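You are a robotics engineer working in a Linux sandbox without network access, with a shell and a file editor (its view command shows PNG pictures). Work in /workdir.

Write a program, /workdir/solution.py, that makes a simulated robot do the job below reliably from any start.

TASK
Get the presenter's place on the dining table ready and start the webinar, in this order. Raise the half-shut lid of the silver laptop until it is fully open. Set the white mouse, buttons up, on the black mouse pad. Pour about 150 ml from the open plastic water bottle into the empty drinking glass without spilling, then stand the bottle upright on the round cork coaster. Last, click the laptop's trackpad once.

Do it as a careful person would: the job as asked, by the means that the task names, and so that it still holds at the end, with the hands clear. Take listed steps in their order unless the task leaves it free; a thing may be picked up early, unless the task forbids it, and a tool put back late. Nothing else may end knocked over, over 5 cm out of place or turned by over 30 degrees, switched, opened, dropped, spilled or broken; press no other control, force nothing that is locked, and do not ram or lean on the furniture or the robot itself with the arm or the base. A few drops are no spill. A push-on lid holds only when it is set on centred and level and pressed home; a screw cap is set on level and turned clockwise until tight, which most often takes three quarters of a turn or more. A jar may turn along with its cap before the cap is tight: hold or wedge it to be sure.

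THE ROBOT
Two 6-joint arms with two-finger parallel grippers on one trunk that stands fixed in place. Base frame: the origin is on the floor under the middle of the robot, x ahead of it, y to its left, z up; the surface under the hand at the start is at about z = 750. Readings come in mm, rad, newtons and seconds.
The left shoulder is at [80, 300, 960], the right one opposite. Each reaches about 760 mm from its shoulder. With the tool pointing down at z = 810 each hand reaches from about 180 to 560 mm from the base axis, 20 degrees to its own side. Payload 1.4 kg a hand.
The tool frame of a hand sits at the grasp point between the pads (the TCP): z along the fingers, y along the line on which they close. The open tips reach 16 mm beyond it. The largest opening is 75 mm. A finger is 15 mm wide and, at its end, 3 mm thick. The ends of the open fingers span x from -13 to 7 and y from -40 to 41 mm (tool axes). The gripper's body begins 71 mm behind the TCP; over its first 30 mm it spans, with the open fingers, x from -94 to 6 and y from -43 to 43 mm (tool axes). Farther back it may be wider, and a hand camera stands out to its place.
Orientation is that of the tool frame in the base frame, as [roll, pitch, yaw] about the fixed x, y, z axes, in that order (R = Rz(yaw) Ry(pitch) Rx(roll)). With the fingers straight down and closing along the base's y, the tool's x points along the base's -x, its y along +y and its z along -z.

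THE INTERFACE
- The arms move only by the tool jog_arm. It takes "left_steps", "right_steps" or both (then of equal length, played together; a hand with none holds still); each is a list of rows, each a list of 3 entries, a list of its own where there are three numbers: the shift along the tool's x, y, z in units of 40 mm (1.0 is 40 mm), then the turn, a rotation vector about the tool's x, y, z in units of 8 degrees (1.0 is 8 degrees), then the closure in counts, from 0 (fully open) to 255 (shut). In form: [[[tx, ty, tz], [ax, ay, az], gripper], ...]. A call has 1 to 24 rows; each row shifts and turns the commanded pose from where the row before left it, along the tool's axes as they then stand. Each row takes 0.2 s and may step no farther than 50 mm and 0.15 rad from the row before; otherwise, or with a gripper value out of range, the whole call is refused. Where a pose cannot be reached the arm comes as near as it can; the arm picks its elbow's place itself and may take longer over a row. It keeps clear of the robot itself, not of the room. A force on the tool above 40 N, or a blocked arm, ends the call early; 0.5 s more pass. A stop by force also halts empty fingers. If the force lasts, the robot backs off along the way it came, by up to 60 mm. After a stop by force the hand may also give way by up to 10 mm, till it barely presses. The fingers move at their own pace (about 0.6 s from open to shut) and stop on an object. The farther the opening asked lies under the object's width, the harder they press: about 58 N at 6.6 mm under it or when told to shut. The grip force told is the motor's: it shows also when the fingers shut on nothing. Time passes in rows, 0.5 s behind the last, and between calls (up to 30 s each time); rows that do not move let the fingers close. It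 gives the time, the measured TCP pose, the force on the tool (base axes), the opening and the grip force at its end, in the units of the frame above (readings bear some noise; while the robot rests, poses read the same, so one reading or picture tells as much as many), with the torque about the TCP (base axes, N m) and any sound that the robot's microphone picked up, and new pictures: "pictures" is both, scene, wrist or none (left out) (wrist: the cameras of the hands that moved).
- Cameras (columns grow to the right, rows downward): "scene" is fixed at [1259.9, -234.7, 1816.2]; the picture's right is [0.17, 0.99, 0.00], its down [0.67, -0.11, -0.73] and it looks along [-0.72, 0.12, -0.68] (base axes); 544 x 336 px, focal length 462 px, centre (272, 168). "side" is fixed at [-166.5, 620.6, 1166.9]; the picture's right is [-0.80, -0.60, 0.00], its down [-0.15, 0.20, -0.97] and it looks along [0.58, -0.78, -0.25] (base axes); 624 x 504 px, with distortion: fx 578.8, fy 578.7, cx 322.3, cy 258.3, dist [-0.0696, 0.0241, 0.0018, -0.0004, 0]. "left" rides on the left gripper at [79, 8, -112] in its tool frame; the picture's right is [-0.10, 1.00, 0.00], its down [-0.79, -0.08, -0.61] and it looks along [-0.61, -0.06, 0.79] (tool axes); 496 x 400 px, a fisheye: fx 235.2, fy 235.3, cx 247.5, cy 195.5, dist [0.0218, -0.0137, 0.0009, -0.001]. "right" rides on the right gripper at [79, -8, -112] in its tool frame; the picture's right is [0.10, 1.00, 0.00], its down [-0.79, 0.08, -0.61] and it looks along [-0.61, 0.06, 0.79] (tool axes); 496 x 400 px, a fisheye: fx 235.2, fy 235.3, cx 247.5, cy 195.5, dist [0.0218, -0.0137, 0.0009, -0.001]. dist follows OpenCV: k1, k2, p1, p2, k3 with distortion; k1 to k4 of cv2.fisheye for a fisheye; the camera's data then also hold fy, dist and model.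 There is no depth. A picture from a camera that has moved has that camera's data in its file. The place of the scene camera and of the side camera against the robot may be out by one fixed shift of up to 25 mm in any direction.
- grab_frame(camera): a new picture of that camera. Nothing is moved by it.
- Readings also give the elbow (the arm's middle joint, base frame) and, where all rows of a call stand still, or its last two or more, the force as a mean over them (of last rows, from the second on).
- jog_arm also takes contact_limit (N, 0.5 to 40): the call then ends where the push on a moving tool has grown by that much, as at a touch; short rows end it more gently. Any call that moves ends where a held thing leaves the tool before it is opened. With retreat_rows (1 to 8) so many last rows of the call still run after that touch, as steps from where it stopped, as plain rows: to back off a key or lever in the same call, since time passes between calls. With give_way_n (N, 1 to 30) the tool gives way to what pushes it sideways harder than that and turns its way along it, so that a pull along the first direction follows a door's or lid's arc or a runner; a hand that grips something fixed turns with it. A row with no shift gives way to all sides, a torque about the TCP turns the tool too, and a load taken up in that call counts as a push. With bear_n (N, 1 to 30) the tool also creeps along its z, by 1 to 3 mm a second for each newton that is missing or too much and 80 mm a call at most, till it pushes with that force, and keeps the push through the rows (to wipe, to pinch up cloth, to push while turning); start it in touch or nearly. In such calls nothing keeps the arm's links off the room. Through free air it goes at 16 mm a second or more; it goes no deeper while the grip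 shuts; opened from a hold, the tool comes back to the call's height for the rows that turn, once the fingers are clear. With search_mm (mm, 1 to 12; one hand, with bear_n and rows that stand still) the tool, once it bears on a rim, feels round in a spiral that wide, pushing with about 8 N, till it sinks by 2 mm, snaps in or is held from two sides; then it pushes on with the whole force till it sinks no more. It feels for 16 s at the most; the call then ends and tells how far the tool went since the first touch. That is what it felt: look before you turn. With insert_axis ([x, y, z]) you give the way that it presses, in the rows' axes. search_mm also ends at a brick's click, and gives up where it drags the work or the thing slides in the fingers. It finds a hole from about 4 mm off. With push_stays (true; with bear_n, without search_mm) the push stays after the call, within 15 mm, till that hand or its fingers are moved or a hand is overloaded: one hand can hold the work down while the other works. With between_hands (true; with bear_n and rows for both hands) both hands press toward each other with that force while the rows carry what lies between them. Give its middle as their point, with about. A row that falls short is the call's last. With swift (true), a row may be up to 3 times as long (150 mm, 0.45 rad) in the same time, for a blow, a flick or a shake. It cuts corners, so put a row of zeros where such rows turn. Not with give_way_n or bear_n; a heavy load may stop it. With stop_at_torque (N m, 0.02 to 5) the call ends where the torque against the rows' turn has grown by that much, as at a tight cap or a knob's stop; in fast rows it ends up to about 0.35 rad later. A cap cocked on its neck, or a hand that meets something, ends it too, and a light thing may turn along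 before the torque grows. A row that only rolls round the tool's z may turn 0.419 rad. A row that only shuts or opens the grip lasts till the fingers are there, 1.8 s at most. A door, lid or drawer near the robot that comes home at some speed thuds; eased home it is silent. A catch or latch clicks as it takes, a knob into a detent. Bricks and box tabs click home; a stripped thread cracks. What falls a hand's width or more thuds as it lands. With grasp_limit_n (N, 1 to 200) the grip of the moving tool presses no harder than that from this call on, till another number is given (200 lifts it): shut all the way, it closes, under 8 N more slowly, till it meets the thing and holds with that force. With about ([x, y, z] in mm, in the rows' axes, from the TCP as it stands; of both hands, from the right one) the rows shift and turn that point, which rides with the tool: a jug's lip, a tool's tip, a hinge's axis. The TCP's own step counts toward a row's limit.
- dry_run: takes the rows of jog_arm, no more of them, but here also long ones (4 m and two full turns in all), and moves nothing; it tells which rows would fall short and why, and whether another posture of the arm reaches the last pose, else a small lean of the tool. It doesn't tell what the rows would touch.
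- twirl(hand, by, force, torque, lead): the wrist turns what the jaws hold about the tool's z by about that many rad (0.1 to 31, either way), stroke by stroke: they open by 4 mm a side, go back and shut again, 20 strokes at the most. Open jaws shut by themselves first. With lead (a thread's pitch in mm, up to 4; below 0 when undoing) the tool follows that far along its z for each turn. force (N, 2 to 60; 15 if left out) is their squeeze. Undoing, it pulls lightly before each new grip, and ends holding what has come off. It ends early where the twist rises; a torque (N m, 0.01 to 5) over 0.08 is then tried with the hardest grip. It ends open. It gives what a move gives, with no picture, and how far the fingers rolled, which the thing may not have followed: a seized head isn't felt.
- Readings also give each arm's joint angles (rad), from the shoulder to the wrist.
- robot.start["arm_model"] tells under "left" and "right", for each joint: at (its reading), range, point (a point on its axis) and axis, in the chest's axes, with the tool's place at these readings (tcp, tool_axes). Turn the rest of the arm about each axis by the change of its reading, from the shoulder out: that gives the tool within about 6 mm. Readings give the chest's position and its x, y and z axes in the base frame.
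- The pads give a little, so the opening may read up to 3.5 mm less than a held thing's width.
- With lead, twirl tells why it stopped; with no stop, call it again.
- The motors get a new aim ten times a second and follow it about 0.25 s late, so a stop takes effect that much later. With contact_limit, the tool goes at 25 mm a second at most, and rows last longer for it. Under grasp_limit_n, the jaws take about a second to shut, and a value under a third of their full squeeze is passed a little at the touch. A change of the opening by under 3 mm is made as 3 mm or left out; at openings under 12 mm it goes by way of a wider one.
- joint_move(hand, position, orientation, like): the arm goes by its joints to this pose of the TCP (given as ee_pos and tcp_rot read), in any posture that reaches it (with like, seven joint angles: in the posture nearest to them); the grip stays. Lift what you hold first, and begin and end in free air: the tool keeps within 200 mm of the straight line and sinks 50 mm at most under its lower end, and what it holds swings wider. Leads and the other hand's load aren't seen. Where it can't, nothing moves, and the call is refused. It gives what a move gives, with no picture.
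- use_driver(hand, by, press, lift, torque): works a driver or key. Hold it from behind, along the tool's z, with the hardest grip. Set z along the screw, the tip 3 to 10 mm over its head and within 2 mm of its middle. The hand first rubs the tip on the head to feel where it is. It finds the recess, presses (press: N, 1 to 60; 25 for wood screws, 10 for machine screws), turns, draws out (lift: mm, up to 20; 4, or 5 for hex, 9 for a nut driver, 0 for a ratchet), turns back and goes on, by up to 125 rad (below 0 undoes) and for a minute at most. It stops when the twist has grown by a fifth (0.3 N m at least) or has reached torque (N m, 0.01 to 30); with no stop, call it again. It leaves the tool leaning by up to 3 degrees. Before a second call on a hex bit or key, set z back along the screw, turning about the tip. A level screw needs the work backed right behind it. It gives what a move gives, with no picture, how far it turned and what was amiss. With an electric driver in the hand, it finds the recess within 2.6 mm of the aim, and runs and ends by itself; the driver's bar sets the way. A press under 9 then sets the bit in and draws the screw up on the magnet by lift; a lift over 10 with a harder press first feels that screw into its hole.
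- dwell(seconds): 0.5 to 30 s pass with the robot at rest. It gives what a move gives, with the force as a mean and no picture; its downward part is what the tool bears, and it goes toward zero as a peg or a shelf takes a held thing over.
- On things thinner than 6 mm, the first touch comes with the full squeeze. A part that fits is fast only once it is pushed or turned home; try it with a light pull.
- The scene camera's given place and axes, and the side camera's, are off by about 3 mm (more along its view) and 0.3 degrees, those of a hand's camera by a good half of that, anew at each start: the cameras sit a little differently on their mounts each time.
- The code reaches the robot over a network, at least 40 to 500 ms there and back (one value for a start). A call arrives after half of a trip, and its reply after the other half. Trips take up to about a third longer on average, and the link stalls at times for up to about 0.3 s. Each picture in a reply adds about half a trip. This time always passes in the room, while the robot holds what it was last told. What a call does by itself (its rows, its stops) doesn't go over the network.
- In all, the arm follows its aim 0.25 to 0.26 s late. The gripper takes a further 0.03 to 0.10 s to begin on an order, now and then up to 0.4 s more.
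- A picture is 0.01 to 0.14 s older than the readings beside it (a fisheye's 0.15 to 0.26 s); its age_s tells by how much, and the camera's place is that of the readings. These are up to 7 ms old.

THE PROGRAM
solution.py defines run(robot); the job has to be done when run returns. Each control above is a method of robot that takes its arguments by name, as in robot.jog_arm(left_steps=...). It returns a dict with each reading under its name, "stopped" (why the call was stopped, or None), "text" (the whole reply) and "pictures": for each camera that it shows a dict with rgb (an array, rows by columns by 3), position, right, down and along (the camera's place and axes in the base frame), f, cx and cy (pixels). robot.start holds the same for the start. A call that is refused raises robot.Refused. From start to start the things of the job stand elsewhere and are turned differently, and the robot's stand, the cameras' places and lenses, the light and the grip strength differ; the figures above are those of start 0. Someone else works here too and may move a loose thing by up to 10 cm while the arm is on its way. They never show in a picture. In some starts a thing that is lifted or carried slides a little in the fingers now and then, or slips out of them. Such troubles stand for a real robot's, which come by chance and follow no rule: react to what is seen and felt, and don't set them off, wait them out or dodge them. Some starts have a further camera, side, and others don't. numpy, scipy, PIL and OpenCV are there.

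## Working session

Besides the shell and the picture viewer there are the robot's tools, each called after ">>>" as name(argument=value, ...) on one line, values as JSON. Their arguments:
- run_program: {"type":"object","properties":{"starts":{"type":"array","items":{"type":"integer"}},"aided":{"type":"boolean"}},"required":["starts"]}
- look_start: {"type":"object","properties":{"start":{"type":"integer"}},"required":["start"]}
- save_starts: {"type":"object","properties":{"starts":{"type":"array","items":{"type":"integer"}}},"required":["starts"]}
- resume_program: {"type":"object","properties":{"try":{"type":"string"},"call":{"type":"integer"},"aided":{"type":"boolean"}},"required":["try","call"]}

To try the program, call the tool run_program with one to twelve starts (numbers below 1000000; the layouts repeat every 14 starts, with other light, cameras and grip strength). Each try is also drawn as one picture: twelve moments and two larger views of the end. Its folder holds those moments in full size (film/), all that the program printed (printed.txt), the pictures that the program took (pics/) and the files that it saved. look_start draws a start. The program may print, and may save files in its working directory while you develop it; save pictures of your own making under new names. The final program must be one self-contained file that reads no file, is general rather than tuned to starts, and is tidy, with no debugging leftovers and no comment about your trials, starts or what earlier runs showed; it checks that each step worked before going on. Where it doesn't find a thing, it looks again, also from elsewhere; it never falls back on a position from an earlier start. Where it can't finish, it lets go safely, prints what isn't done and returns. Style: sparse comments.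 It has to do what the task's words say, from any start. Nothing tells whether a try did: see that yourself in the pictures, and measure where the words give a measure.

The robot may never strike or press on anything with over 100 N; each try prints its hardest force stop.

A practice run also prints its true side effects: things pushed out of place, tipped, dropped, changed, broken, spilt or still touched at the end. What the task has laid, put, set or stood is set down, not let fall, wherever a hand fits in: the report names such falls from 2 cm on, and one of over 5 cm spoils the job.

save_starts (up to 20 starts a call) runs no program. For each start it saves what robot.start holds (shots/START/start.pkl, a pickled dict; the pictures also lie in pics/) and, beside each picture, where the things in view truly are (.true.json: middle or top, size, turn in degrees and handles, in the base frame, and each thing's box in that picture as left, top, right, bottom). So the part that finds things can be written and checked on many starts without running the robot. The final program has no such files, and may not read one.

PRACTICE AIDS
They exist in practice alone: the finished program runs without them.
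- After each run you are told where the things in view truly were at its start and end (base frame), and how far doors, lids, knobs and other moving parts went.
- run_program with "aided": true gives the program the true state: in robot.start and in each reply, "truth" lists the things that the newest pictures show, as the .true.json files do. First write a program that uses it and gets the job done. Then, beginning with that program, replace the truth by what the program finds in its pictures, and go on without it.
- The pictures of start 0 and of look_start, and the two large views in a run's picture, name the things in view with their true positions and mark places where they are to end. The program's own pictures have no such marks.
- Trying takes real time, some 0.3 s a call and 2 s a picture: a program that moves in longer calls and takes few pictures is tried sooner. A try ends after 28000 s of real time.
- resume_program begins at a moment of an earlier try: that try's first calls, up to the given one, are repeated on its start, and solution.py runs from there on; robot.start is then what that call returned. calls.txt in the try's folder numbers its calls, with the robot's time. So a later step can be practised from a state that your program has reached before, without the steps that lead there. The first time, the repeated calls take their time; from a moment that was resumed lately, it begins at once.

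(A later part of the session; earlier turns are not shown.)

```bash
cd /workdir && ls && cat src/ORDER && wc -l src/* && cat src/see.py
```

```text
__pycache__
bak
cache
dev
exp
pics
runs
shots
solution.py
src
start0
view
head kin cam calib shapes rig world plan see watch job
    1 src/ORDER
  176 src/calib.py
   87 src/cam.py
    9 src/head.py
  377 src/job.py
  109 src/kin.py
  143 src/plan.py
  160 src/rig.py
  245 src/see.py
   91 src/shapes.py
  155 src/watch.py
  177 src/world.py
 1730 total
def edge_map(view, blur):
    """For each pixel: the doubled direction of its edge, and the direction in which it gets brighter."""
    if blur not in view.edges:
        image = cv2.GaussianBlur(np.log(view.rgb.astype(np.float32) + 25), (0, 0), 0.6)
        gx, gy = cv2.Scharr(image, -1, 1, 0) / 32, cv2.Scharr(image, -1, 0, 1) / 32
        xx, yy, xy = (gx * gx).sum(-1), (gy * gy).sum(-1), (gx * gy).sum(-1)
        free = cv2.erode(view.free, np.ones((5, 5), np.uint8), borderValue=0)
        scale = 2 * cv2.GaussianBlur(xx + yy, (0, 0), 2 + blur) + 2 * np.median((xx + yy)[free > 0]) + 1e-9
        doubled = cv2.GaussianBlur(np.dstack([yy - xx, -2 * xy]), (0, 0), blur) / scale[..., None]
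        rise = cv2.GaussianBlur(np.dstack([gx.mean(-1), gy.mean(-1)]), (0, 0), blur) * (2.5 * blur + 1)
        rise /= np.sqrt((rise ** 2).sum(-1, keepdims=True) + 0.25)
        view.edges[blur] = (np.dstack([doubled, rise]) * free[..., None]).astype(np.float32)
    return view.edges[blur]


def outline_scores(view, outline, blur):
    """How well edges lie along an outline: points, tangents (anticlockwise), and how much brighter the inside is."""
    points, tangents, brighter = outline
    uv = view.project(points)
    dx, dy = np.moveaxis(unit(view.project(points + tangents) - uv), -1, 0)
    e = np.moveaxis(lookup(edge_map(view, blur), uv), -1, 0)
    return e[0] * (dx * dx - dy * dy) + e[1] * 2 * dx * dy + brighter * (e[2] * dy - e[3] * dx)


def outline_score(view, outline, blur):
    return outline_scores(view, outline, blur).mean(-1)


def joined(*parts):
    return (np.concatenate([p[0] for p in parts], 1), np.concatenate([p[1] for p in parts], 1),
            np.concatenate([np.full(p[0].shape[1], p[2]) for p in parts]))


def level_unit(angle):
    return np.stack([np.cos(angle), np.sin(angle), 0 * angle], -1)


def ring(eye, foot, z, radius, count, span=(-np.pi, np.pi), brighter=0.0):
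    """Part of a level circle over each foot; angle 0 faces the eye."""
    to = eye - foot
    out = level_unit(np.arctan2(to[:, 1:2], to[:, :1]) + span[0] + (np.arange(count) + 0.5) / count * (span[1] - span[0]))
    return foot[:, None] + z * UP + radius * out, np.cross(UP, out), brighter


def flanks(eye, foot, z, profile):
    """Both sides of an upright round body's silhouette."""
    to, radius = eye - foot, np.interp(z, *profile)
    slope = np.interp(z + 0.5, *profile) - np.interp(z - 0.5, *profile)
    half = np.arccos(np.clip((radius + slope * (to[:, 2:] - z)) / np.hypot(to[:, :1], to[:, 1:2]), -1, 1))
    out = level_unit(np.arctan2(to[:, 1:2], to[:, :1]) + np.hstack([half, -half]))
    z, radius, slope = (np.tile(a, 2)[:, None] for a in (z, radius, slope))
    return foot[:, None] + z * UP + radius * out, UP + slope * out, 0.0


def glass_outline(eye, S):
    foot = S[:, :3]
    return joined(ring(eye, foot, GLASS_TOP, GLASS_R - 0.5, 28), ring(eye, foot, 2, GLASS_FOOT_R - 1, 8, (-1.5, 1.5)),
                  flanks(eye, foot, np.linspace(10, 102, 9), ([0, GLASS_TOP], [GLASS_FOOT_R, GLASS_R])))


def bottle_outline(eye, S):
    foot, front = S[:, :3], (-1.2, 1.2)
    return joined(flanks(eye, foot, np.r_[10:140:16, 152, 164, 176, 204], (BOTTLE_Z, BOTTLE_R)),
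                  ring(eye, foot, 66, 32, 8, front, 0.5), ring(eye, foot, 110.5, 32, 8, front, -0.5), ring(eye, foot, 2, 29, 5, front),
                  ring(eye, foot, 198, 15, 6, (-1.8, 1.8)), ring(eye, foot, BOTTLE_TOP, 12.5, 8))


def coaster_outline(eye, S):
    return joined(ring(eye, S[:, :3], COASTER_TOP, COASTER_R, 14, (np.pi / 2, 3 * np.pi / 2), 1),
                  ring(eye, S[:, :3], 2, COASTER_R, 14, (-np.pi / 2, np.pi / 2), 1))


def pad_outline(eye, S):
    t = np.linspace(0, 2 * np.pi, 49)
    egg = np.stack([PAD_HALF[0] * np.cos(t), PAD_HALF[1] * np.sin(t) * (1 - 0.17 * np.cos(t)), 0 * t + PAD_TOP - 1], -1)
    t = np.linspace(1.7, 2 * np.pi - 1.7, 11)
    rest = np.stack([84 + 36 * np.cos(t), 56 * np.sin(t), 0 * t + PAD_TOP + 2], -1)
    turn = np.swapaxes(rot(2, S[:, 3]), 1, 2)
    return joined(*[(S[:, None, :3] + (c[1:] + c[:-1]) / 2 @ turn, unit(np.diff(c, axis=0)) @ turn, b) for c, b in ((egg, -0.7), (rest, 0))])


def mouse_outline(eye, S):
    """The silhouette of a rounded box."""
    half, turn, power = np.r_[MOUSE_SIZE[:2] / 2, 10.5], rot(2, S[:, 3]), 1.365
    middle = S[:, :3] + 7.5 * UP
    sight = unit((eye - middle)[:, None] @ turn)
    around = level_unit((np.arange(28) + 0.5) * np.pi / 14)
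    normal = around * np.abs(around) ** 1.3 / half ** 1.5
    normal = unit(normal - (normal * sight).sum(-1, keepdims=True) * sight)
    reach = np.abs(half * normal)
    rim = half * np.sign(normal) * (reach / np.linalg.norm(reach, power, -1, True)) ** (power - 1)
    back = np.swapaxes(turn, 1, 2)
    return middle[:, None] + rim @ back, np.cross(sight, normal) @ back, 1.0


def laptop_outline(eye, S):
    hinge = np.c_[S[:, :2], np.full(len(S), TABLE + HINGE_Z)][:, None]
    parts, s = [], np.linspace(0.06, 0.94, 10)[:, None]
    lid, base = (np.swapaxes(rot(2, S[:, 2]) @ rot(0, angle), 1, 2) for angle in (S[:, 3], 0 * S[:, 3]))
    for turn, half, near, far, height, edges in ((lid, LAPTOP_WIDTH / 2, -9, LAPTOP_DEPTH, 8, 4), (base, LAPTOP_WIDTH / 2, 0, LAPTOP_DEPTH, -1, 3),
                                                 (base, 139, 22, 131, 3, 3)):
        corners = np.array([[half, near, height], [half, far, height], [-half, far, height], [-half, near, height]])
        for a, b in zip(corners[:edges], np.roll(corners, -1, 0)):
            parts.append((hinge + (a + s * (b - a)) @ turn, np.tile(unit(b - a), (len(s), 1)) @ turn, 0.0))
    return joined(*parts)


OUTLINE = {"glass": glass_outline, "bottle": bottle_outline, "coaster": coaster_outline,
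           "pad": pad_outline, "mouse": mouse_outline, "laptop": laptop_outline}
FREEDOM = {"glass": [1, 1, 0], "bottle": [1, 1, 0], "coaster": [1, 1, 0],
           "pad": [1, 1, 0, 0.015], "mouse": [1, 1, 0, 0.03], "laptop": [1, 1, 0.006, 0.008]}


def support(views, name, states, blur):
    """Each view's score for each state of the thing."""
    states = np.atleast_2d(states)
    return np.array([np.concatenate([outline_score(view, OUTLINE[name](view.pos, states[k:k + 4000]), blur)
                                     for k in range(0, len(states), 4000)]) for view in views])


def climb(score, state, spread, blurs=(2, 1.2, 0.7)):
    """Random search that narrows in on the best state; gives it and its score."""
    rng = np.random.default_rng(0)
    for blur in np.repeat(blurs, 3):
        S = state + spread * rng.normal(0, 1, (25 * np.count_nonzero(spread), len(state)))
        top = S[np.argsort(-score(S, blur))[:len(S) // 7]]
        state, spread = top.mean(0), 0.35 * spread + 0.65 * top.std(0)
    return state, score(state[None], blurs[-1])[0]


def refine(views, name, state, reach=5.0):
    return climb(lambda S, blur: support(views, name, S, blur).sum(0), state, reach * np.array(FREEDOM[name]))


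def peaks(states, scores, count, apart):
    found, scores = [], scores.copy()
    for _ in range(count):
        found.append(states[scores.argmax()])
        scores[np.linalg.norm(states[:, :2] - found[-1][:2], axis=1) < apart] = -np.inf
    return found


def search(views, name, places):
    """The thing's likeliest states among the places, best first, each with its score."""
    S = places
    if name == "pad":
        round_end = sum(outline_score(view, ring(view.pos, places, PAD_TOP, 92, 36, brighter=-0.7), 2) for view in views)
        turns = np.radians(np.arange(0, 360, 10))
        S = np.vstack([np.c_[p + 35 * level_unit(turns), turns] for p in peaks(places, round_end, 12, 12)])
    elif name == "mouse":
        S = np.vstack([np.c_[places[::3], np.full(len(places[::3]), a)] for a in np.radians(np.arange(0, 180, 30))])
    seeds = peaks(S, support(views, name, S, 2).sum(0), 4, 25)
    return sorted((refine(views, name, seed) for seed in seeds), key=lambda f: -f[1])


def bare_table(views, places, z=0.0):
    """Whether views see the dark table top through each place."""
    votes = seeing = 0
    for view in views:
        coarse = GRID[::6, ::6].reshape(-1, 3)
        below = view.sample(view.grey, coarse)[view.sample(view.free, coarse, True) > 0]
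        if len(below) > 100:
            free = view.sample(view.free, places + z * UP, True) > 0
            votes = votes + (free & (view.sample(view.grey, places + z * UP) < 1.9 * np.percentile(below, 25) + 5))
            seeing = seeing + free
    return votes > 0.3 * seeing


def search_laptop(views, angle):
    """Starts from bright patches of the laptop's size that have table around them."""
    step = 4
    places = GRID[::step, ::step]
    bare = bare_table(views, places, 10).astype(np.float32)
    offsets = np.stack(np.meshgrid(*[np.arange(-32, 33) * step * CELL] * 2, 0, indexing="ij"), -1)[:, :, 0]
    states, scores = [], []
    for yaw in np.radians(np.arange(0, 180, 6)):
        out = (np.abs(offsets @ rot(2, yaw))[..., :2] - [LAPTOP_WIDTH / 2, LAPTOP_DEPTH / 2]).max(-1)
        inside, around = out < -6, (out > 6) & (out < 32)
        scores.append(cv2.filter2D(bare, -1, around / around.sum() - 2 * inside / inside.sum(), borderType=cv2.BORDER_CONSTANT).ravel())
        states.append(np.c_[places.reshape(-1, 3)[:, :2], np.full(bare.size, yaw)])
    found = []
    for x, y, yaw in peaks(np.vstack(states), np.hstack(scores), 3, 60):
        for turn in (yaw, yaw + np.pi):
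            hinge = np.array([x, y]) - LAPTOP_DEPTH / 2 * rot(2, turn)[:2, 1]
            state, _ = climb(lambda S, blur: support(views, "laptop", S, blur).sum(0), np.r_[hinge, turn, angle],
                             np.array([14, 14, 0.07, 0.2]), (5, 3.5, 2))
            found.append(refine(views, "laptop", state))
    return sorted(found, key=lambda f: -f[1])


def likeliest_lid(views, state):
    states = np.c_[np.tile(state[:3], (60, 1)), np.radians(np.linspace(15, 133, 60))]
    return states[support(views, "laptop", states, 2).sum(0).argmax()]


def fit_grip(views, pose, grip):
    """The held bottle's pitch, height and depth in the hand."""
    usual = np.r_[grip, 0, 0]

    def score(S, blur):
        axes = pose[1] @ rot(2, S[:, 4]) @ np.swapaxes(tool_axes(0, S[:, 0]), 1, 2)
        foot = pose[0] + np.c_[0 * S[:, 3], S[:, 3], -S[:, 2]] @ pose[1].T - S[:, 1:2] * axes[..., 2]
        back, total = np.swapaxes(axes, 1, 2), -0.01 * (((S - usual) / [0.1, 12, 8, 1.5, 0.02]) ** 2).sum(1)
        for view in views:
            eye = np.einsum("ni,nij->nj", view.pos - foot, axes)
            points, tangents, brighter = bottle_outline(eye, 0 * eye)
            total += outline_score(view, (foot[:, None] + points @ back, tangents @ back, brighter), blur)
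        return total

    spread = np.array([0.06, 6, 5, 1.5, 0.02])
    S = usual + 2 * spread * np.random.default_rng(0).normal(0, 1, (3000, 5)) * [1, 1, 1, 0.5, 0.5]
    state, _ = max((climb(score, seed, 0.6 * spread) for seed in [usual, *S[np.argsort(-score(S, 2))[:8]]]), key=lambda f: f[1])
    return tuple(state[:3])


def surface_scores(view, empty, glass):
    """For each of LEVELS: how much a water surface shows there that the picture of the empty glass lacks."""
    out = ring(view.pos, glass[None], 0, 1, 48)[0] - glass
    points = glass + LEVELS[:, None, None] * UP + inner_radius(LEVELS)[:, None, None] * out
    tangents = np.cross(UP, out)
    now, before = (outline_scores(v, (points, tangents, 0), 1.2) for v in (view, empty))
    gain = now - np.maximum(before, 0)
    near, far = gain[:, 15:33].mean(1), np.roll(gain, 24, 1)[:, 15:33].mean(1)
    return near + far + np.minimum(near, far)


class Gauge:
    """Follows the rising water in the glass through the pictures of a camera at rest."""

    def __init__(self, view, glass, level):
        self.before, self.glass, self.level = view, glass, level
        self.evidence = -np.abs(LEVELS - level)
        self.wet, self.outline = False, 0.0

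    def update(self, view):
        last, self.outline = self.outline, support([view], "glass", self.glass, 1.2).item()
        if self.outline < 0.6 * last:
            raise Again("the glass is no longer in its place")
        scores = surface_scores(view, self.before, self.glass)
        rise = LEVELS[:, None] - LEVELS
        cost = np.where(rise < 0, -0.3 * rise, 0.01 * rise + 0.001 * rise ** 2)
        self.evidence = (self.evidence - cost).max(1) + np.maximum(scores - 0.3, 0)
        k = self.evidence.argmax()
        self.level, self.wet = LEVELS[k], self.wet or scores[k] > 0.5
        return self.level
```

```bash
cd /workdir && cat src/watch.py && cat src/world.py
```

```text
PARKED = [-0.1, -0.5, 1.92, 1.25, 0, 0]
SURVEY = [[0, -0.25, 1.75, 1.3, 0, 0], [0.45, -0.2, 1.7, 1.35, -0.25, -0.5], [0.75, 0.2, 1.25, 1.35, -0.2, 0.7],
          [0.1, 0.25, 1.25, 1.35, 0.3, -0.9], [-0.15, 0.1, 1.45, 1.25, 0.2, 0.6]]
# Edge support that tells a thing from clutter, and the least that it gets where it is in full view.
SURE = {"laptop": 0.5, "bottle": 0.5, "glass": 0.48, "mouse": 1.25, "coaster": 1.0, "pad": 0.6}
DUE = {"laptop": 0.42, "bottle": 0.22, "glass": 0.24, "mouse": 1.1, "coaster": 0.9, "pad": 0.35}
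TALL = ("glass", "bottle")
Sighting = collections.namedtuple("Sighting", "score due state")


def mirrored(hand, q):
    return np.array(q, float) * [SIDE[hand], 1, 1, 1, SIDE[hand], SIDE[hand]]


class Watch:
    """Finds the things, and keeps an eye on them while the arms move."""

    def __init__(self, world):
        self.world, self.rig, self.at = world, world.rig, world.at
        self.fixed = [name for name in self.rig.slack if name not in SIDE]
        self.places, self.lost = None, set()

    def survey(self):
        rig = self.rig
        views = [rig.wrap(name, pic) for name, pic in rig.robot.start["pictures"].items() if name in SIDE]
        for hand in SIDE:
            p, R = rig.pose(hand)
            self.glide(hand, straight(hand, (p, R), (p + [-15, 0, 100], tool_axes(0, 1.45)))[0])
            for q in SURVEY + [PARKED]:
                self.glide(hand, [rig.joints(hand), mirrored(hand, q)])
                views.append(rig.snap(hand))
        views += [rig.snap(name) for name in self.fixed]
        if not rig.cal.survey(views):
            raise Trouble("the table top was not made out")
        rig.slack.update((name, view.slack) for name, view in zip(self.fixed[::-1], views[::-1]))
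        grid = GRID[::4, ::4]
        on_table = cv2.blur(bare_table(views, grid).astype(np.float32), (21, 21)) > 0.25
        in_reach = np.min([np.linalg.norm(grid - arm_base(hand), axis=-1) for hand in SIDE], 0) < 850
        self.places = grid[on_table & in_reach & (grid[..., 0] > 170)]
        self.lost = {name for name in SURE if not self.find(views, name)}

    def candidates(self, views, name, near=None):
        if name == "laptop":
            return search_laptop(views, np.radians(50) if near is None else near[3])
        places = self.places if near is None else self.places[np.linalg.norm(self.places[:, :2] - near[:2], axis=1) < 135]
        if name == "glass":
            places = places[self.world.cover(name)(places[:, None] + np.outer([40, 100], UP)).min(1) > 25]
        return search(views, name, places)

    def find(self, views, name):
        state, score = self.candidates(views, name)[0]
        if score > SURE[name] * np.sqrt(len(views)):
            self.at[name] = state
            return True
        return False

    def seek(self, name):
        """Looks for a thing from several places high above the table."""
        world, last, views = self.world, self.at.get(name), []
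        unsure = box([600, 0, TABLE], np.eye(3), [430, 700, 230]) if last is None else cylinder(last, 120, TABLE + 200)
        for turn in (0, 0.9, -0.9, 0.4):
            for hand in SIDE:
                spot = world.rng.choice(self.places) if last is None else np.r_[last[:2], TABLE]
                toward = arm_base(hand) - spot
                if not len(world.held[hand]):
                    azimuth = np.arctan2(toward[1], toward[0]) + turn, 0.4
                    choices = world.vantages(hand, spot + [[0, 0, 0], [0, 0, 100]], 400, 1.0, azimuth, (name,), [unsure])
                    if self.visit(hand, choices, watchful=False, extra=[unsure]):
                        views.append(self.rig.look(hand))
                        self.visit(hand, [(0, mirrored(hand, PARKED))], watchful=False, extra=[unsure])
            if views and self.find(views + [self.rig.look(camera) for camera in self.fixed], name):
                self.lost.discard(name)
                return
        raise Trouble(f"the {name} was not found")

    def sighting(self, views, name, state):
        """The support for a state and what would be due to it, both without the hidden parts of the outline."""
        score = shown = 0.0
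        for view in views:
            outline = OUTLINE[name](view.pos, state[None])
            points = outline[0][0]
            reach = np.linalg.norm(view.pos - points, axis=1)[:, None, None]
            line = points[:, None] + (view.pos - points)[:, None] * np.minimum(np.arange(8, 600, 14)[:, None] / reach, 0.95)
            clear = (self.world.cover(name, view.hand)(line).min(1) > 4) & (view.sample(view.free, points, True) > 0)
            score += (outline_scores(view, outline, 0.7)[0] * clear).mean()
            shown += clear.mean()
        return Sighting(score, DUE[name] * shown, state)

    def track(self, views, name, sure):
        """The thing where it was; it is looked for elsewhere only if that place is seen to be empty."""
        old = self.at[name]
        starts = [old, likeliest_lid(views, old)] if name == "laptop" else [old]
        best = max((self.sighting(views, name, refine(views, name, start, 3)[0]) for start in starts), key=lambda s: s.score)
        if best.score < best.due:
            rivals = [self.sighting(views, name, state) for state, _ in self.candidates(views, name, old)]
            best = max([best] + [s for s in rivals if s.score > max(s.due, 0.8 * sure, 1.5 * best.score)], key=lambda s: s.score)
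        return best

    def check(self, *needed):
        """Takes new pictures and brings the places up to date; the needed things have to show in them."""
        views = [self.rig.look(name) for name in self.rig.slack]
        news = []
        for name in [name for name in SURE if name in self.at and name not in self.lost]:
            old, sure = self.at[name], SURE[name] * np.sqrt(len(views))
            score, due, state = self.track(views, name, sure)
            if score > max(0.65 * due, (0.5 if name in needed else 0.8) * sure):
                swung = name == "laptop" and name not in needed and abs(state[3] - old[3]) > 0.1
                if swung or np.linalg.norm(state[:2] - old[:2]) > (10 if name in needed + TALL else 25):
                    news.append(f"the {name} has moved")
                elif name not in needed:
                    continue
                self.at[name] = state
            elif name in needed or (name in TALL and score < 0.65 * due and due > 1.5 * DUE[name]):
                self.lost.add(name)
                news.append(f"the {name} is out of sight")
        if news:
            raise Again(", ".join(news))
        return dict(zip(self.rig.slack, views))

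    def glide(self, hand, path, speed=170.0, **options):
        stopped = self.rig.glide(hand, path, speed, **options)
        if stopped:
            raise Again(stopped)

    def follow(self, hand, path, speed=170.0, watchful=True, **options):
        """Near the glass and the bottle, which others may shift, it goes bit by bit and looks in between."""
        path, first = densify(path), 0
        centres, radii = self.world.spheres(hand, path)
        tall = [(distance(centres) - radii).min(1) for name, distance in self.world.things().items() if name in TALL]
        room = np.min(tall + [np.full(len(path), 200.0)], 0)
        way = np.r_[0, np.cumsum(np.linalg.norm(np.diff(centres[:, len(ARM_RADII):], axis=0), axis=-1).mean(1))]
        for k in range(len(path) if watchful else 0):
            if room[k] < 90 and way[k] - way[first] > 80 and way[-1] - way[k] > 35 and room[k:].min() < room[k] - 5:
                self.glide(hand, path[first:k + 1], speed, **options)
                self.check()
                first = k
        self.glide(hand, path[first:], speed, **options)

    def visit(self, hand, choices, watchful=True, **options):
        """Takes the hand to the first of these vantages to which there is a clear way."""
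        for _, q in choices[:6]:
            path = self.world.route(hand, q, **options)
            if path is not None:
                self.rig.slack[hand] = np.zeros(6)
                self.follow(hand, path, watchful=watchful)
                return True
        return False

    def travel(self, hand, q, **options):
        if not self.visit(hand, [(0, q)], **options):
            raise Again(f"no clear way for the {hand} hand")

    def park(self, hand):
        if np.abs(self.rig.joints(hand) - mirrored(hand, PARKED)).max() > 0.12:
            self.travel(hand, mirrored(hand, PARKED), skip=("beyond",))
ARM_RADII = [45, 45, 52, 48, 45, 45, 46, 38, 42]


class World:
    """What is known to stand where, and the moves that keep clear of it."""

    def __init__(self, rig):
        self.rig = rig
        self.rng = np.random.default_rng(0)
        self.at = {}
        self.depth = 2000.0
        self.held = {hand: np.zeros((0, 4)) for hand in SIDE}

    @property
    def laptop(self):
        return Laptop(*self.at["laptop"])

    def things(self):
        """Distance functions. What lies deeper in the table than the work is not surveyed, and so kept out of."""
        at = self.at
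        found = {"table": lambda p: p[..., 2] - TABLE, "beyond": lambda p: self.depth - p[..., 0],
                 "plate": box([26, 0, 822], np.eye(3), [128, 434, 26]), "pole": cylinder([-20, 0], 50, 1600)}
        for hand in SIDE:
            found["base " + hand] = cylinder(arm_base(hand), 52, 995)
        if "laptop" in at:
            found["laptop"], found["lid"] = self.laptop.base(), self.laptop.lid()
        if "mouse" in at:
            found["mouse"] = box(at["mouse"][:3] + MOUSE_SIZE[2] / 2 * UP, rot(2, at["mouse"][3]), MOUSE_SIZE / 2)
        if "pad" in at:
            turn = rot(2, at["pad"][3])
            found["wrist rest"] = box(at["pad"][:3] + turn @ [85, 0, 8], turn, [34, 52, 16])
        if "bottle" in at:
            body, neck = (cylinder(at["bottle"], r, at["bottle"][2] + top) for r, top in ((32, 168), (17, BOTTLE_TOP)))
            found["bottle"] = lambda p: np.minimum(body(p), neck(p))
        if "glass" in at:
            found["glass"] = cylinder(at["glass"], GLASS_R, TABLE + GLASS_TOP)
        return found

    def spheres(self, hand, Q, gap=None, held=None):
        shoulder, elbow, pitch, wrist, tcp, R = chain(hand, Q)
        tool = np.vstack([hand_balls(hand, self.rig.gap(hand) if gap is None else gap), self.held[hand] if held is None else held])
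        top = np.cross(unit(wrist - pitch), rot(2, Q[:, 0])[..., 1])
        arm = [shoulder + s * (elbow - shoulder) for s in (0.45, 0.72, 1)] + [elbow + s * (pitch - elbow) for s in (0.25, 0.5, 0.75, 1)]
        arm = np.stack(arm + [wrist + 40 * top, wrist + 76 * top], 1)
        return np.concatenate([arm, tcp[:, None] + tool[:, :3] @ np.swapaxes(R, 1, 2)], 1), np.r_[ARM_RADII, tool[:, 3]]

    def other_arm(self, hand, Q=None):
        other = other_hand(hand)
        centres, radii = self.spheres(other, self.rig.joints(other)[None] if Q is None else Q)
        return balls(centres.reshape(-1, 3), np.tile(radii, len(centres)) + 15)

    def cover(self, name, camera=None):
        """Distance from all that can hide the named thing from a camera, or take up its place."""
        things, own = self.things(), "lid" if name == "laptop" else name
        parts = [things[part] for part in ("lid", "bottle", "plate", "pole") if part in things and part != own]
        for hand in SIDE:
            centres, radii = self.spheres(hand, self.rig.joints(hand)[None])
            first = len(radii) - len(self.held[hand]) if hand == camera else 0
            if first < len(radii):
                parts.append(balls(centres[0, first:], radii[first:] - 4))
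        return lambda p: np.min([distance(p) for distance in parts], 0)

    def clearance(self, hand, Q, skip=(), gap=None, held=None, extra=(), slack=None):
        """Least distance of the arm from all things, for each row of joint angles; slack credits named things."""
        Q = np.atleast_2d(Q)
        centres, radii = self.spheres(hand, Q, gap, held)
        things = dict(self.things(), other=self.other_arm(hand), **{f"extra {k}": e for k, e in enumerate(extra)})
        least = np.full(len(Q), 200.0)
        for name, distance in things.items():
            if name not in skip:
                first = 4 if name == "base " + hand else 0
                least = np.minimum(least, (distance(centres[:, first:]) - radii[first:]).min(1) + (slack or {}).get(name, 0))
        own = np.linalg.norm(centres[:, 8:, None] - centres[:, None, :3], axis=-1) - radii[8:, None] - radii[:3]
        return np.minimum(least, own.min((1, 2)))

    def blocked(self, hand, Q, ends, margin, **options):
        """Which rows of joint angles lack room; the margin is less near ends that are themselves close to something."""
        Q = np.vstack([ends, Q])
        room, (P, R) = self.clearance(hand, Q, **options), fk(hand, Q)
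        eased = room[:2] - 2.5 + 0.2 * np.linalg.norm(P[:, None] - P[:2], axis=-1)
        return ((room < np.minimum(eased.min(1), margin)) | (ik(hand, P, R)[1] < 0.005))[2:]

    def escape(self, hand, q, **options):
        """A short way from a tight place into the open."""
        way = [q]
        while len(way) < 10 and self.clearance(hand, way[-1], **options)[0] < 50:
            near = np.clip(way[-1] + 0.07 * unit(self.rng.normal(0, 1, (150, 6))), Q_LO + 0.04, Q_HI - 0.04)
            near = near[ik(hand, *fk(hand, near))[1] > 0.02]
            way.append(near[self.clearance(hand, near, **options).argmax()] if len(near) else q)
        return way[1:]

    def connect(self, ends, spread, blocked):
        """Grows a tree of ways from each of two ends till they meet."""
        trees, (a, b) = [[way] for way in ends], (way[-1] for way in ends)
        for k in range(250):
            target = a + self.rng.random() * (b - a) + min(k / 30, 1) * self.rng.normal(0, spread)
            for tree in trees[::1 - k % 2 * 2]:
                way = min(tree, key=lambda way: np.linalg.norm((way[-1] - target) / (spread + 0.01)))
                steps = densify([way[-1], target], 0.04)
                stop = blocked(steps)
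                target = steps[max(stop.argmax() - 2, 0) if stop.any() else -1]
                tree.append(way + [target])
            if not stop.any():
                return self.shorten(densify(trees[0][-1] + trees[1][-1][::-1], 0.04), blocked)
        return None

    def shorten(self, path, blocked):
        for _ in range(60):
            i, j = np.sort(self.rng.integers(-3, len(path) + 3, 2).clip(0, len(path) - 1))
            cut = densify(path[[i, j]], 0.04)
            if j > i + 1 and not blocked(cut).any():
                path = np.vstack([path[:i], cut, path[j + 1:]])
        return ndimage.uniform_filter1d(np.pad(path, ((1, 1), (0, 0)), "edge"), 3, 0, mode="nearest")

    def route(self, hand, goal, **options):
        ends = [self.rig.joints(hand), goal]
        if not self.blocked(hand, densify(ends), ends, 32, **options).any():
            return ends
        ways = [[q] + self.escape(hand, q, **options) for q in ends]
        spread = np.array([0.4, 0.4, 0.5, 0.6, 0.7, 1])
        for margin in (35, 20):
            path = self.connect(ways, spread, lambda Q: self.blocked(hand, Q, ends, margin, **options))
            if path is not None:
                return path
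        return None

    def low_route(self, hand, start, goal, tilt, scale=200.0):
        """A way for a held thing that keeps it as low as can be, and level to about tilt."""
        def joints(states):
            return ik(hand, scale * states[:, :3], rot(0, states[:, 4]) @ rot(1, states[:, 5]) @ rot(2, states[:, 3]) @ goal[1])[0]

        ends = np.array([np.r_[p / scale, logm(R @ goal[1].T)[2], 0, 0] for p, R in (start, goal)])
        for margin, lift, free in ((22, 0, 0), (22, 20, 0), (22, 20, 1), (14, 0, 0), (14, 20, 1), (20, 60, 1), (14, 125, 1), (8, 20, 1), (8, 200, 1)):
            ways = [[end, end + [0, 0, lift / scale, 0, 0, 0]] for end in ends]
            path = self.connect(ways, np.array([0.6, 0.6, 0, 0.6, free * tilt, free * tilt]),
                                lambda S: self.blocked(hand, joints(S), joints(ends), margin, slack={"table": margin - 7}))
            if path is not None:
                return np.vstack([ik(hand, *start)[0], joints(path)])
        return None

    def vantages(self, hand, points, distance, elevation, azimuth=None, seen=(), extra=(), blocking=()):
        """Joint angles, each with its cost, from which the hand's camera has the points in plain view; best first."""
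        n, rng, middle = 12000, self.rng, points.mean(0)
        toward = arm_base(hand) - middle
        wanted, spread = (np.arctan2(toward[1], toward[0]), 1.2) if azimuth is None else azimuth
        noise = rng.normal(0, 1, (3, n))
        ray = (rot(2, wanted + spread * noise[0]) @ rot(1, -elevation - 0.12 * noise[1]))[..., 0]
        eye = middle + ray * (distance * np.exp(0.2 * noise[2]))[:, None]
        model = self.rig.wrap(hand, self.rig.robot.start["pictures"][hand])
        mount = Rotation.from_euler("xyz", self.rig.robot.start[hand + "_tcp_rot"]).as_matrix().T @ model.R
        pixel = np.stack([rng.uniform(110, 385, n), rng.uniform(60, 170, n)], -1)
        sight = model.bearings(pixel) @ mount.T
        R = frame(-ray, rng.normal(0, 1, (n, 3)) - UP) @ np.swapaxes(frame(sight, np.array([1.0, 0, 0])), 1, 2)
        Q, margin = ik(hand, eye - R @ CAMERA_AT, R)
        uv = model.pixels((points - eye[:, None]) @ R @ mount)
        inside = cv2.erode(model.free, np.ones((21, 21), np.uint8), borderValue=0)
        cost = (noise ** 2).sum(0) + 2 * (np.linalg.norm(pixel - model.c, axis=1) / 130) ** 2 + 0.3 * Q[:, 5] ** 2
        keep = np.nonzero((margin > 0.1) & (lookup(inside, uv, True) > 0).all(1))[0]
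        keep = keep[np.argsort(cost[keep])][:1200]
        for others in ((), extra) if len(keep) else ():
            keep = keep[self.clearance(hand, Q[keep], {"other"} & set(seen), extra=others) > 28][:250]
            if not len(keep):
                return []
        line = points[:, None] + np.linspace(0.04, 0.9, 16)[:, None] * (eye[keep][:, None, None] - points[:, None])
        things = dict(self.things(), other=self.other_arm(hand))
        for distance_to in [things[name] for name in things if name not in ("table", "beyond", "wrist rest", *seen)] + list(blocking):
            cost[keep] += 60 * (distance_to(line).min(2) < 4).mean(1)
        return [(cost[k], Q[k]) for k in keep[np.argsort(cost[keep])]]


def other_hand(hand):
    return "left" if hand == "right" else "right"


def frame(first, second):
    side = unit(np.cross(first, second))
    return np.stack([first, np.cross(side, first), side], -1)
```

```bash
cd /workdir && cat src/job.py
```

```text
GRIPS = [(np.radians(18), 105, 14), (np.radians(8), 105, 5), (np.radians(24), 112, 10)]
POUR_LEVEL = np.interp(150, millilitres(LEVELS), LEVELS)
NOTHING = np.zeros((0, 4))


class Job:
    """The steps of the work. Each ends with a look at its result, and is done anew while that is wanting."""

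    def __init__(self, robot):
        self.rig = Rig(robot)
        self.world = World(self.rig)
        self.watch = Watch(self.world)
        self.at = self.world.at
        self.hand = self.thing = self.grip = self.width = None
        self.level, self.clicks = GLASS_FLOOR, 0

    def to_do(self):
        at = self.at
        steps = [("open the laptop", self.open_lid, "laptop" in at and at["laptop"][3] > LID_OPEN - 0.03),
                 ("set the mouse on its pad", self.move_mouse, self.lies_on("mouse", "pad", 25)),
                 ("pour the water", self.pour, self.level > POUR_LEVEL - 6),
                 ("stand the bottle on the coaster", self.stand_bottle, self.lies_on("bottle", "coaster", 15)),
                 ("click the trackpad", self.click, self.clicks > 0)]
        return [(words, step) for words, step, done in steps if not done]

    def lies_on(self, name, base, within):
        if not {name, base} <= set(self.at) - self.watch.lost:
            return False
        return np.linalg.norm(self.at[name][:2] - self.seat(base)[:2]) < within

    def seat(self, base):
        place = self.at[base]
        return place + COASTER_TOP * UP if base == "coaster" else place[:3] + rot(2, place[3]) @ [-20, 0, PAD_TOP]

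    def work(self):
        self.watch.survey()
        tries = collections.Counter()
        while self.to_do():
            words, step = self.to_do()[0]
            tries[words] += 1
            if tries[words] > 10:
                raise Trouble(f"too many attempts to {words}")
            try:
                self.take_stock()
                if (words, step) == self.to_do()[0]:
                    step()
            except Again as reason:
                print(f"Trying anew to {words}: {reason}")

    def take_stock(self):
        self.notice_loss()
        for hand in self.free_hands():
            self.rig.fingers(hand, 75)
            self.watch.park(hand)
        for name in sorted(self.watch.lost):
            self.watch.seek(name)

    def finish(self):
        self.notice_loss()
        if self.thing:
            self.put_aside()
        for hand in SIDE:
            self.rig.fingers(hand, 75)
            self.watch.park(hand)

    def free_hands(self):
        return [hand for hand in SIDE if not self.thing or hand != self.hand]

    def choose(self, rank, *args):
        """The free hand whose plan rates best, and that plan."""
        plans = [(score, hand, *plan) for hand in self.free_hands() for score, *plan in rank(self.world, hand, *args) if score > 0]
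        if not plans:
            raise Trouble("neither hand has room for the next move")
        return max(plans, key=lambda plan: plan[0])[1:]

    def keep_near(self, *places):
        self.world.depth = max(place[0] for place in places) + 100

    def move(self, hand, p, R, speed=60.0, **options):
        self.watch.glide(hand, straight(hand, self.rig.pose(hand), (p, R))[0], speed, **options)

    def back_off(self, hand, p, R):
        self.rig.glide(hand, straight(hand, self.rig.pose(hand), (p, R))[0], 70)

    def reach(self, hand, name, plan, opening, pause):
        """Moves in along the planned poses, with a fresh look at the thing from the first one and at the pause."""
        P, R = plan()
        entry = P[0], R[0]
        self.rig.fingers(hand, opening)
        self.watch.travel(hand, ik(hand, *entry)[0])
        try:
            for k in (0, pause):
                if k:
                    self.move(hand, P[k], R[k], keep_trim=True)
                self.watch.check(name)
                P, R = plan()
                if np.linalg.norm(logm(R[0].T @ entry[1])) > 0.25:
                    raise Again(f"the {name} has turned")
                self.rig.settle(hand, P[k], R[k])
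            self.move(hand, P[-1], R[-1], 40, keep_trim=True)
            if self.rig.settle(hand, P[-1], R[-1], tries=3) > 8:
                raise Again(f"the hand did not get to the {name}")
        except Again:
            self.back_off(hand, *entry)
            raise
        return entry

    def take(self, hand, name, grip, entry, force, width, kg):
        rig, opening = self.rig, self.rig.gap(hand)
        if abs(rig.fingers(hand, 0, grasp_limit_n=force) - width) > 6:
            rig.fingers(hand, opening)
            self.back_off(hand, *entry)
            raise Again(f"the fingers missed the {name}")
        self.hand, self.thing, self.grip, self.width = hand, name, grip, rig.gap(hand)
        self.world.held[hand] = bottle_balls(grip) if name == "bottle" else mouse_balls(grip)
        rig.load[hand] = kg
        del self.at[name]
        self.hoist()

    def hoist(self):
        """Lifts the held thing just clear of the table; the soft arm takes up its weight by degrees."""
        held = self.world.held[self.hand]
        for _ in range(4):
            p, R = self.rig.pose(self.hand)
            room = (p[2] + held[:, :3] @ R[2] - held[:, 3]).min() - TABLE
            if room > 14:
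                break
            self.rig.glide(self.hand, straight(self.hand, (p, R), (p + (24 - room) * UP, R))[0], 18, rest=2)
            self.feel()
            if self.thing == "bottle":
                self.weigh_bottle()

    def feel(self):
        if abs(self.rig.gap(self.hand) - self.width) > 6:
            raise Again(f"the {self.thing} has slipped")

    def let_go(self, place):
        self.at[self.thing], self.thing = place, None
        self.world.held[self.hand], self.rig.load[self.hand] = NOTHING, 0.0

    def notice_loss(self):
        """Where the fingers have lost their thing, takes them away from it and has it looked for."""
        if self.thing and abs(self.rig.gap(self.hand) - self.width) > 6:
            name, (p, R) = self.thing, self.rig.pose(self.hand)
            self.watch.lost.add(name)
            if name == "mouse":
                self.let_go(np.r_[p[:2], TABLE, np.arctan2(R[0, 1], -R[1, 1])])
                self.back_off(self.hand, p + 90 * UP, R)
            else:
                self.let_go(np.r_[(p + R @ bottle_grip(*self.grip)[0])[:2], TABLE])
                self.rig.fingers(self.hand, 75)
                self.back_off(self.hand, p - 85 * R[:, 2], R)

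    def carry(self, p, R):
        self.hoist()
        path = self.world.low_route(self.hand, self.rig.pose(self.hand), (p, R), 0.3 if self.thing == "mouse" else 0.05)
        if path is None:
            raise Again(f"no clear way for the {self.thing}")
        self.watch.follow(self.hand, path, 100, turn=0.45, ease=True)
        self.feel()

    def set_down(self, place, P, R, opening):
        """Lowers the held thing to the last of the poses till its weight is off the hand, and leaves by the first."""
        rig, hand = self.rig, self.hand
        if rig.settle(hand, P[-1] + 16 * UP, R[-1]) > 10:
            raise Again(f"the {self.thing} is not over its place")
        self.feel()
        self.move(hand, P[-1] - 2 * UP, R[-1], 20, keep_trim=True)
        rig.settle(hand, P[-1] - 2 * UP, R[-1], 3, 2)
        self.let_go(place)
        rig.glide(hand, straight(hand, rig.pose(hand), (P[-1] - 3 * UP, R[-1]))[0], 10)
        rig.fingers(hand, opening)
        self.back_off(hand, P[0], R[0])

    def put_aside(self):
        """Sets the held thing down on the nearest bare place."""
        places, (p, _) = self.watch.places, self.rig.pose(self.hand)
        room = np.min([distance(places + 15 * UP) for name, distance in self.world.things().items() if name != "table"], 0)
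        for place in sorted(places[room > 75], key=lambda place: np.linalg.norm(place - p))[:200:25]:
            with contextlib.suppress(Again, Trouble):
                return self.put_bottle(place) if self.thing == "bottle" else self.put_mouse(place)

    def open_lid(self):
        rig, world = self.rig, self.world
        self.watch.check("laptop")
        self.keep_near(*world.laptop.front_corners())
        hand, fork = self.choose(rank_forks)
        self.reach(hand, "laptop", lambda: fork_poses(world.laptop, fork, world.laptop.angle, np.linspace(110, 0, 6)), FORK_GAP, 2)

        def swing(by):
            start = fork_angle(world.laptop, rig.pose(hand)[0])
            P, R = fork_poses(world.laptop, fork, start + np.linspace(0, by, 2 + int(abs(by) / 0.1))[1:])
            stopped = rig.glide(hand, [rig.joints(hand), *ik(hand, P, R)[0]], 70, 0.3, keep_trim=by > 0)
            return stopped or rig.settle(hand, P[-1], R[-1], 4, 1) > 25

        try:
            for play in (FORK_PLAY, 0, 0):
                if swing(LID_OPEN + 0.05 - world.laptop.angle + play):
                    raise Again("the lid is stuck")
                self.watch.check("laptop")
                if world.laptop.angle > LID_OPEN:
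                    break
        finally:
            swing(-FORK_PLAY)
            p, R = rig.pose(hand)
            self.back_off(hand, p - 110 * R[:, 2], R)
        self.watch.check("laptop")

    def move_mouse(self):
        world, at = self.world, self.at
        if self.thing != "mouse":
            self.watch.check("mouse", "pad")
            self.keep_near(at["mouse"], at["pad"], world.laptop.hinge)
            hand, hold = self.choose(rank_mouse_holds, self.seat("pad"))
            entry = self.reach(hand, "mouse", lambda: from_above(mouse_pose(at["mouse"], hold)), 70, 2)
            self.take(hand, "mouse", hold, entry, 20, 56, 0.09)
        self.put_mouse(self.seat("pad"), "pad")
        self.watch.check("mouse")

    def put_mouse(self, spot, *base):
        hand = self.hand
        score, place = rank_mouse_puts(self.world, hand, spot, self.grip, self.rig.joints(hand)[5])[0]
        if score < 0:
            raise Trouble("the mouse cannot be set down there")
        P, R = from_above(mouse_pose(place, self.grip))
        self.carry(P[-1] + 18 * UP, R[-1])
        self.watch.check(*base)
        self.set_down(place, P, R, 70)

    def plan_bottle(self, pouring):
        """The hand and the grip that suit all that is still to be done with the bottle."""
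        world, found = self.world, []
        for hand, grip in itertools.product(self.free_hands(), GRIPS):
            pick = rank_stands(world, hand, grip, self.at["bottle"], ("bottle",))[0]
            score = min(pick[0], rank_stands(world, hand, grip, self.seat("coaster"), ("bottle",))[0][0])
            if pouring and score > 0:
                score = min(score, rank_pours(world, hand, grip)[0][0])
            found.append((score - 3 * GRIPS.index(grip), hand, grip, *pick[1:]))
        if max(found)[0] < -6:
            raise Trouble("neither hand has room to handle the bottle")
        return max(found)[1:]

    def pick_bottle(self, hand, grip, heading, lift):
        entry = self.reach(hand, "bottle", lambda: approach_poses(bottle_pose(grip, self.at["bottle"], heading), lift), 75, 2)
        self.take(hand, "bottle", grip, entry, 35, 62, 0.3)

    def weigh_bottle(self):
        self.rig.load[self.hand] = np.clip(self.rig.weigh(self.hand), 0.15, 0.6)

    def sight_grip(self, views):
        self.grip = fit_grip(views, self.rig.pose(self.hand), self.grip)
        self.world.held[self.hand] = bottle_balls(self.grip)

    def sits_well(self):
        pitch, height, depth = self.grip
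        return -0.1 < pitch < 0.7 and height < 124 and depth > -4

    def plan_pour(self):
        """How to pour, and from where the other hand's camera sees the glass all the while."""
        world, glass, observer, plans = self.world, self.at["glass"], other_hand(self.hand), []
        points = glass + [[x, y, z] for x in (-22, 22) for y in (-22, 22) for z in (5, 60, 115)]
        for score, toward, spin in rank_pours(world, self.hand, self.grip):
            if score > -6 and all(np.cos(toward - plan[1]) < 0.9 or abs(spin - plan[2]) > 1 for plan in plans) and len(plans) < 10:
                Q = ik(self.hand, *pour_poses(self.grip, glass, toward, spin, np.radians(np.arange(0, 111, 10))))[0]
                places = world.vantages(observer, points, 215, 0.4, None, ("glass", "other"), [world.other_arm(observer, Q)], [world.other_arm(observer, Q[4:])])
                plans.append((score - (1.5 * places[0][0] if places else 1000), toward, spin, places))
        if not any(plan[3] for plan in plans):
            raise Trouble("there is no room to pour with the glass in view")
        return max(plans, key=lambda plan: plan[0])[1:]

    def pour(self):
        rig, watch, at = self.rig, self.watch, self.at
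        watch.check("glass", *({"bottle"} & set(at)))
        if not self.thing:
            self.keep_near(at["glass"], at["bottle"], at["coaster"])
            self.pick_bottle(*self.plan_bottle(True))
        hand, observer = self.hand, other_hand(self.hand)
        self.keep_near(at["glass"], at["coaster"], rig.pose(hand)[0])
        self.sight_grip([rig.look(hand)])
        if not self.sits_well():
            self.put_aside()
            raise Again("the bottle has slid in the fingers")
        toward, spin, places = self.plan_pour()

        def poses(*degrees):
            return pour_poses(self.grip, at["glass"], toward, spin, np.radians(degrees))

        def lean(degrees, turn, **options):
            axis = rig.pose(hand)[1] @ bottle_grip(*self.grip)[1]
            start = np.degrees(np.arctan2(np.hypot(*axis[:2]), axis[2]))
            P, R = poses(*np.linspace(start, degrees, 2 + int(abs(degrees - start) / 6))[1:])
            return rig.glide(hand, [rig.joints(hand), *ik(hand, P, R)[0]], 100, turn, **options)

        self.carry(*(part[0] for part in poses(0)))
        if not watch.visit(observer, places):
            raise Again("no way to a view of the glass")
        watch.check("glass")
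        try:
            lean(45, 0.35, ease=True)
            views = watch.check("glass")
            self.sight_grip([views[hand], views[observer]])
            if self.sits_well():
                self.trickle(lean, observer)
        finally:
            lean(50, 0.45, keep_trim=True)
            lean(0, 0.35, ease=True)
            self.weigh_bottle()

    def trickle(self, lean, observer):
        """Tips the bottle bit by bit, the slower the nearer the water comes to its mark."""
        rig, tilt, rate = self.rig, 45.0, 0.0
        gauge = Gauge(rig.snap(observer), self.at["glass"], self.level)
        then = rig.read["time_s"]
        while self.level + rate < POUR_LEVEL:
            tilt += np.clip(0.045 * (POUR_LEVEL - self.level - 3 * rate), 0.1, 1.5) if gauge.wet else 2
            if tilt > 110:
                raise Trouble("the bottle is empty")
            if lean(tilt, 0.15, keep_trim=True):
                raise Again("the pouring arm was stopped")
            self.feel()
            rise = gauge.update(rig.snap(observer)) - self.level
            rate, then = max(rise, 0) / (rig.read["time_s"] - then), rig.read["time_s"]
            self.level = gauge.level
        lean(50, 0.45, keep_trim=True)
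        self.level = gauge.update(rig.snap(observer))

    def stand_bottle(self):
        if not self.thing:
            self.watch.check("bottle", "coaster")
            self.pick_bottle(*self.plan_bottle(False))
        self.watch.check("coaster")
        self.put_bottle(self.seat("coaster"))
        self.watch.check("bottle")

    def put_bottle(self, foot):
        rig, hand = self.rig, self.hand
        self.sight_grip([rig.look(hand)])
        score, heading, lift = rank_stands(self.world, hand, self.grip, foot, ())[0]
        if score < -6:
            raise Trouble("the bottle cannot be stood there")
        self.carry(*bottle_pose(self.grip, foot + 22 * UP, heading))
        self.sight_grip(list(self.watch.check().values()))
        self.set_down(foot, *approach_poses(bottle_pose(self.grip, foot, heading), lift), 75)

    def click(self):
        self.watch.check("laptop")
        if len(self.to_do()) > 1:
            raise Again("an earlier step no longer holds")
        self.keep_near(*self.world.laptop.front_corners())
        hand, spot, axes = self.choose(rank_presses)
        entry = self.reach(hand, "laptop", lambda: press_poses(hand, spot, axes, [90, 60, 35]), 0, 1)
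        self.press(hand, spot, axes)
        self.back_off(hand, *entry)

    def press(self, hand, spot, axes):
        """Touches slowly and then bears down fast, so that the trackpad has no time to spring back."""
        rig = self.rig
        poses = press_poses(hand, spot, axes, [28, 21, 15, 10, 6, 2, -2, -6, -6, -6, -6], [0] * 8 + [0.15, 0.4, 0.6])
        trim = rig.trim(hand, rig.joints(hand))
        rows = [fk(hand, rig.command(hand, q) + trim) for q in ik(hand, *poses)[0]]
        stopped = rig.jog(hand, rows)
        self.clicks += (rig.read.get("heard") or "").count("click")
        if not stopped:
            rig.jog(hand, rows[-2:-5:-1] + rows[1::-1])


def run(robot):
    job = Job(robot)
    for part in (job.work, job.finish):
        try:
            part()
        except Exception as reason:
            print("Stopped:", reason)
    if job.clicks > 1:
        print(f"The trackpad clicked {job.clicks} times.")
    left = [words for words, _ in job.to_do()]
    print("Not done: " + "; ".join(left) if left else f"All done, with about {millilitres(job.level):.0f} ml in the glass.")
```

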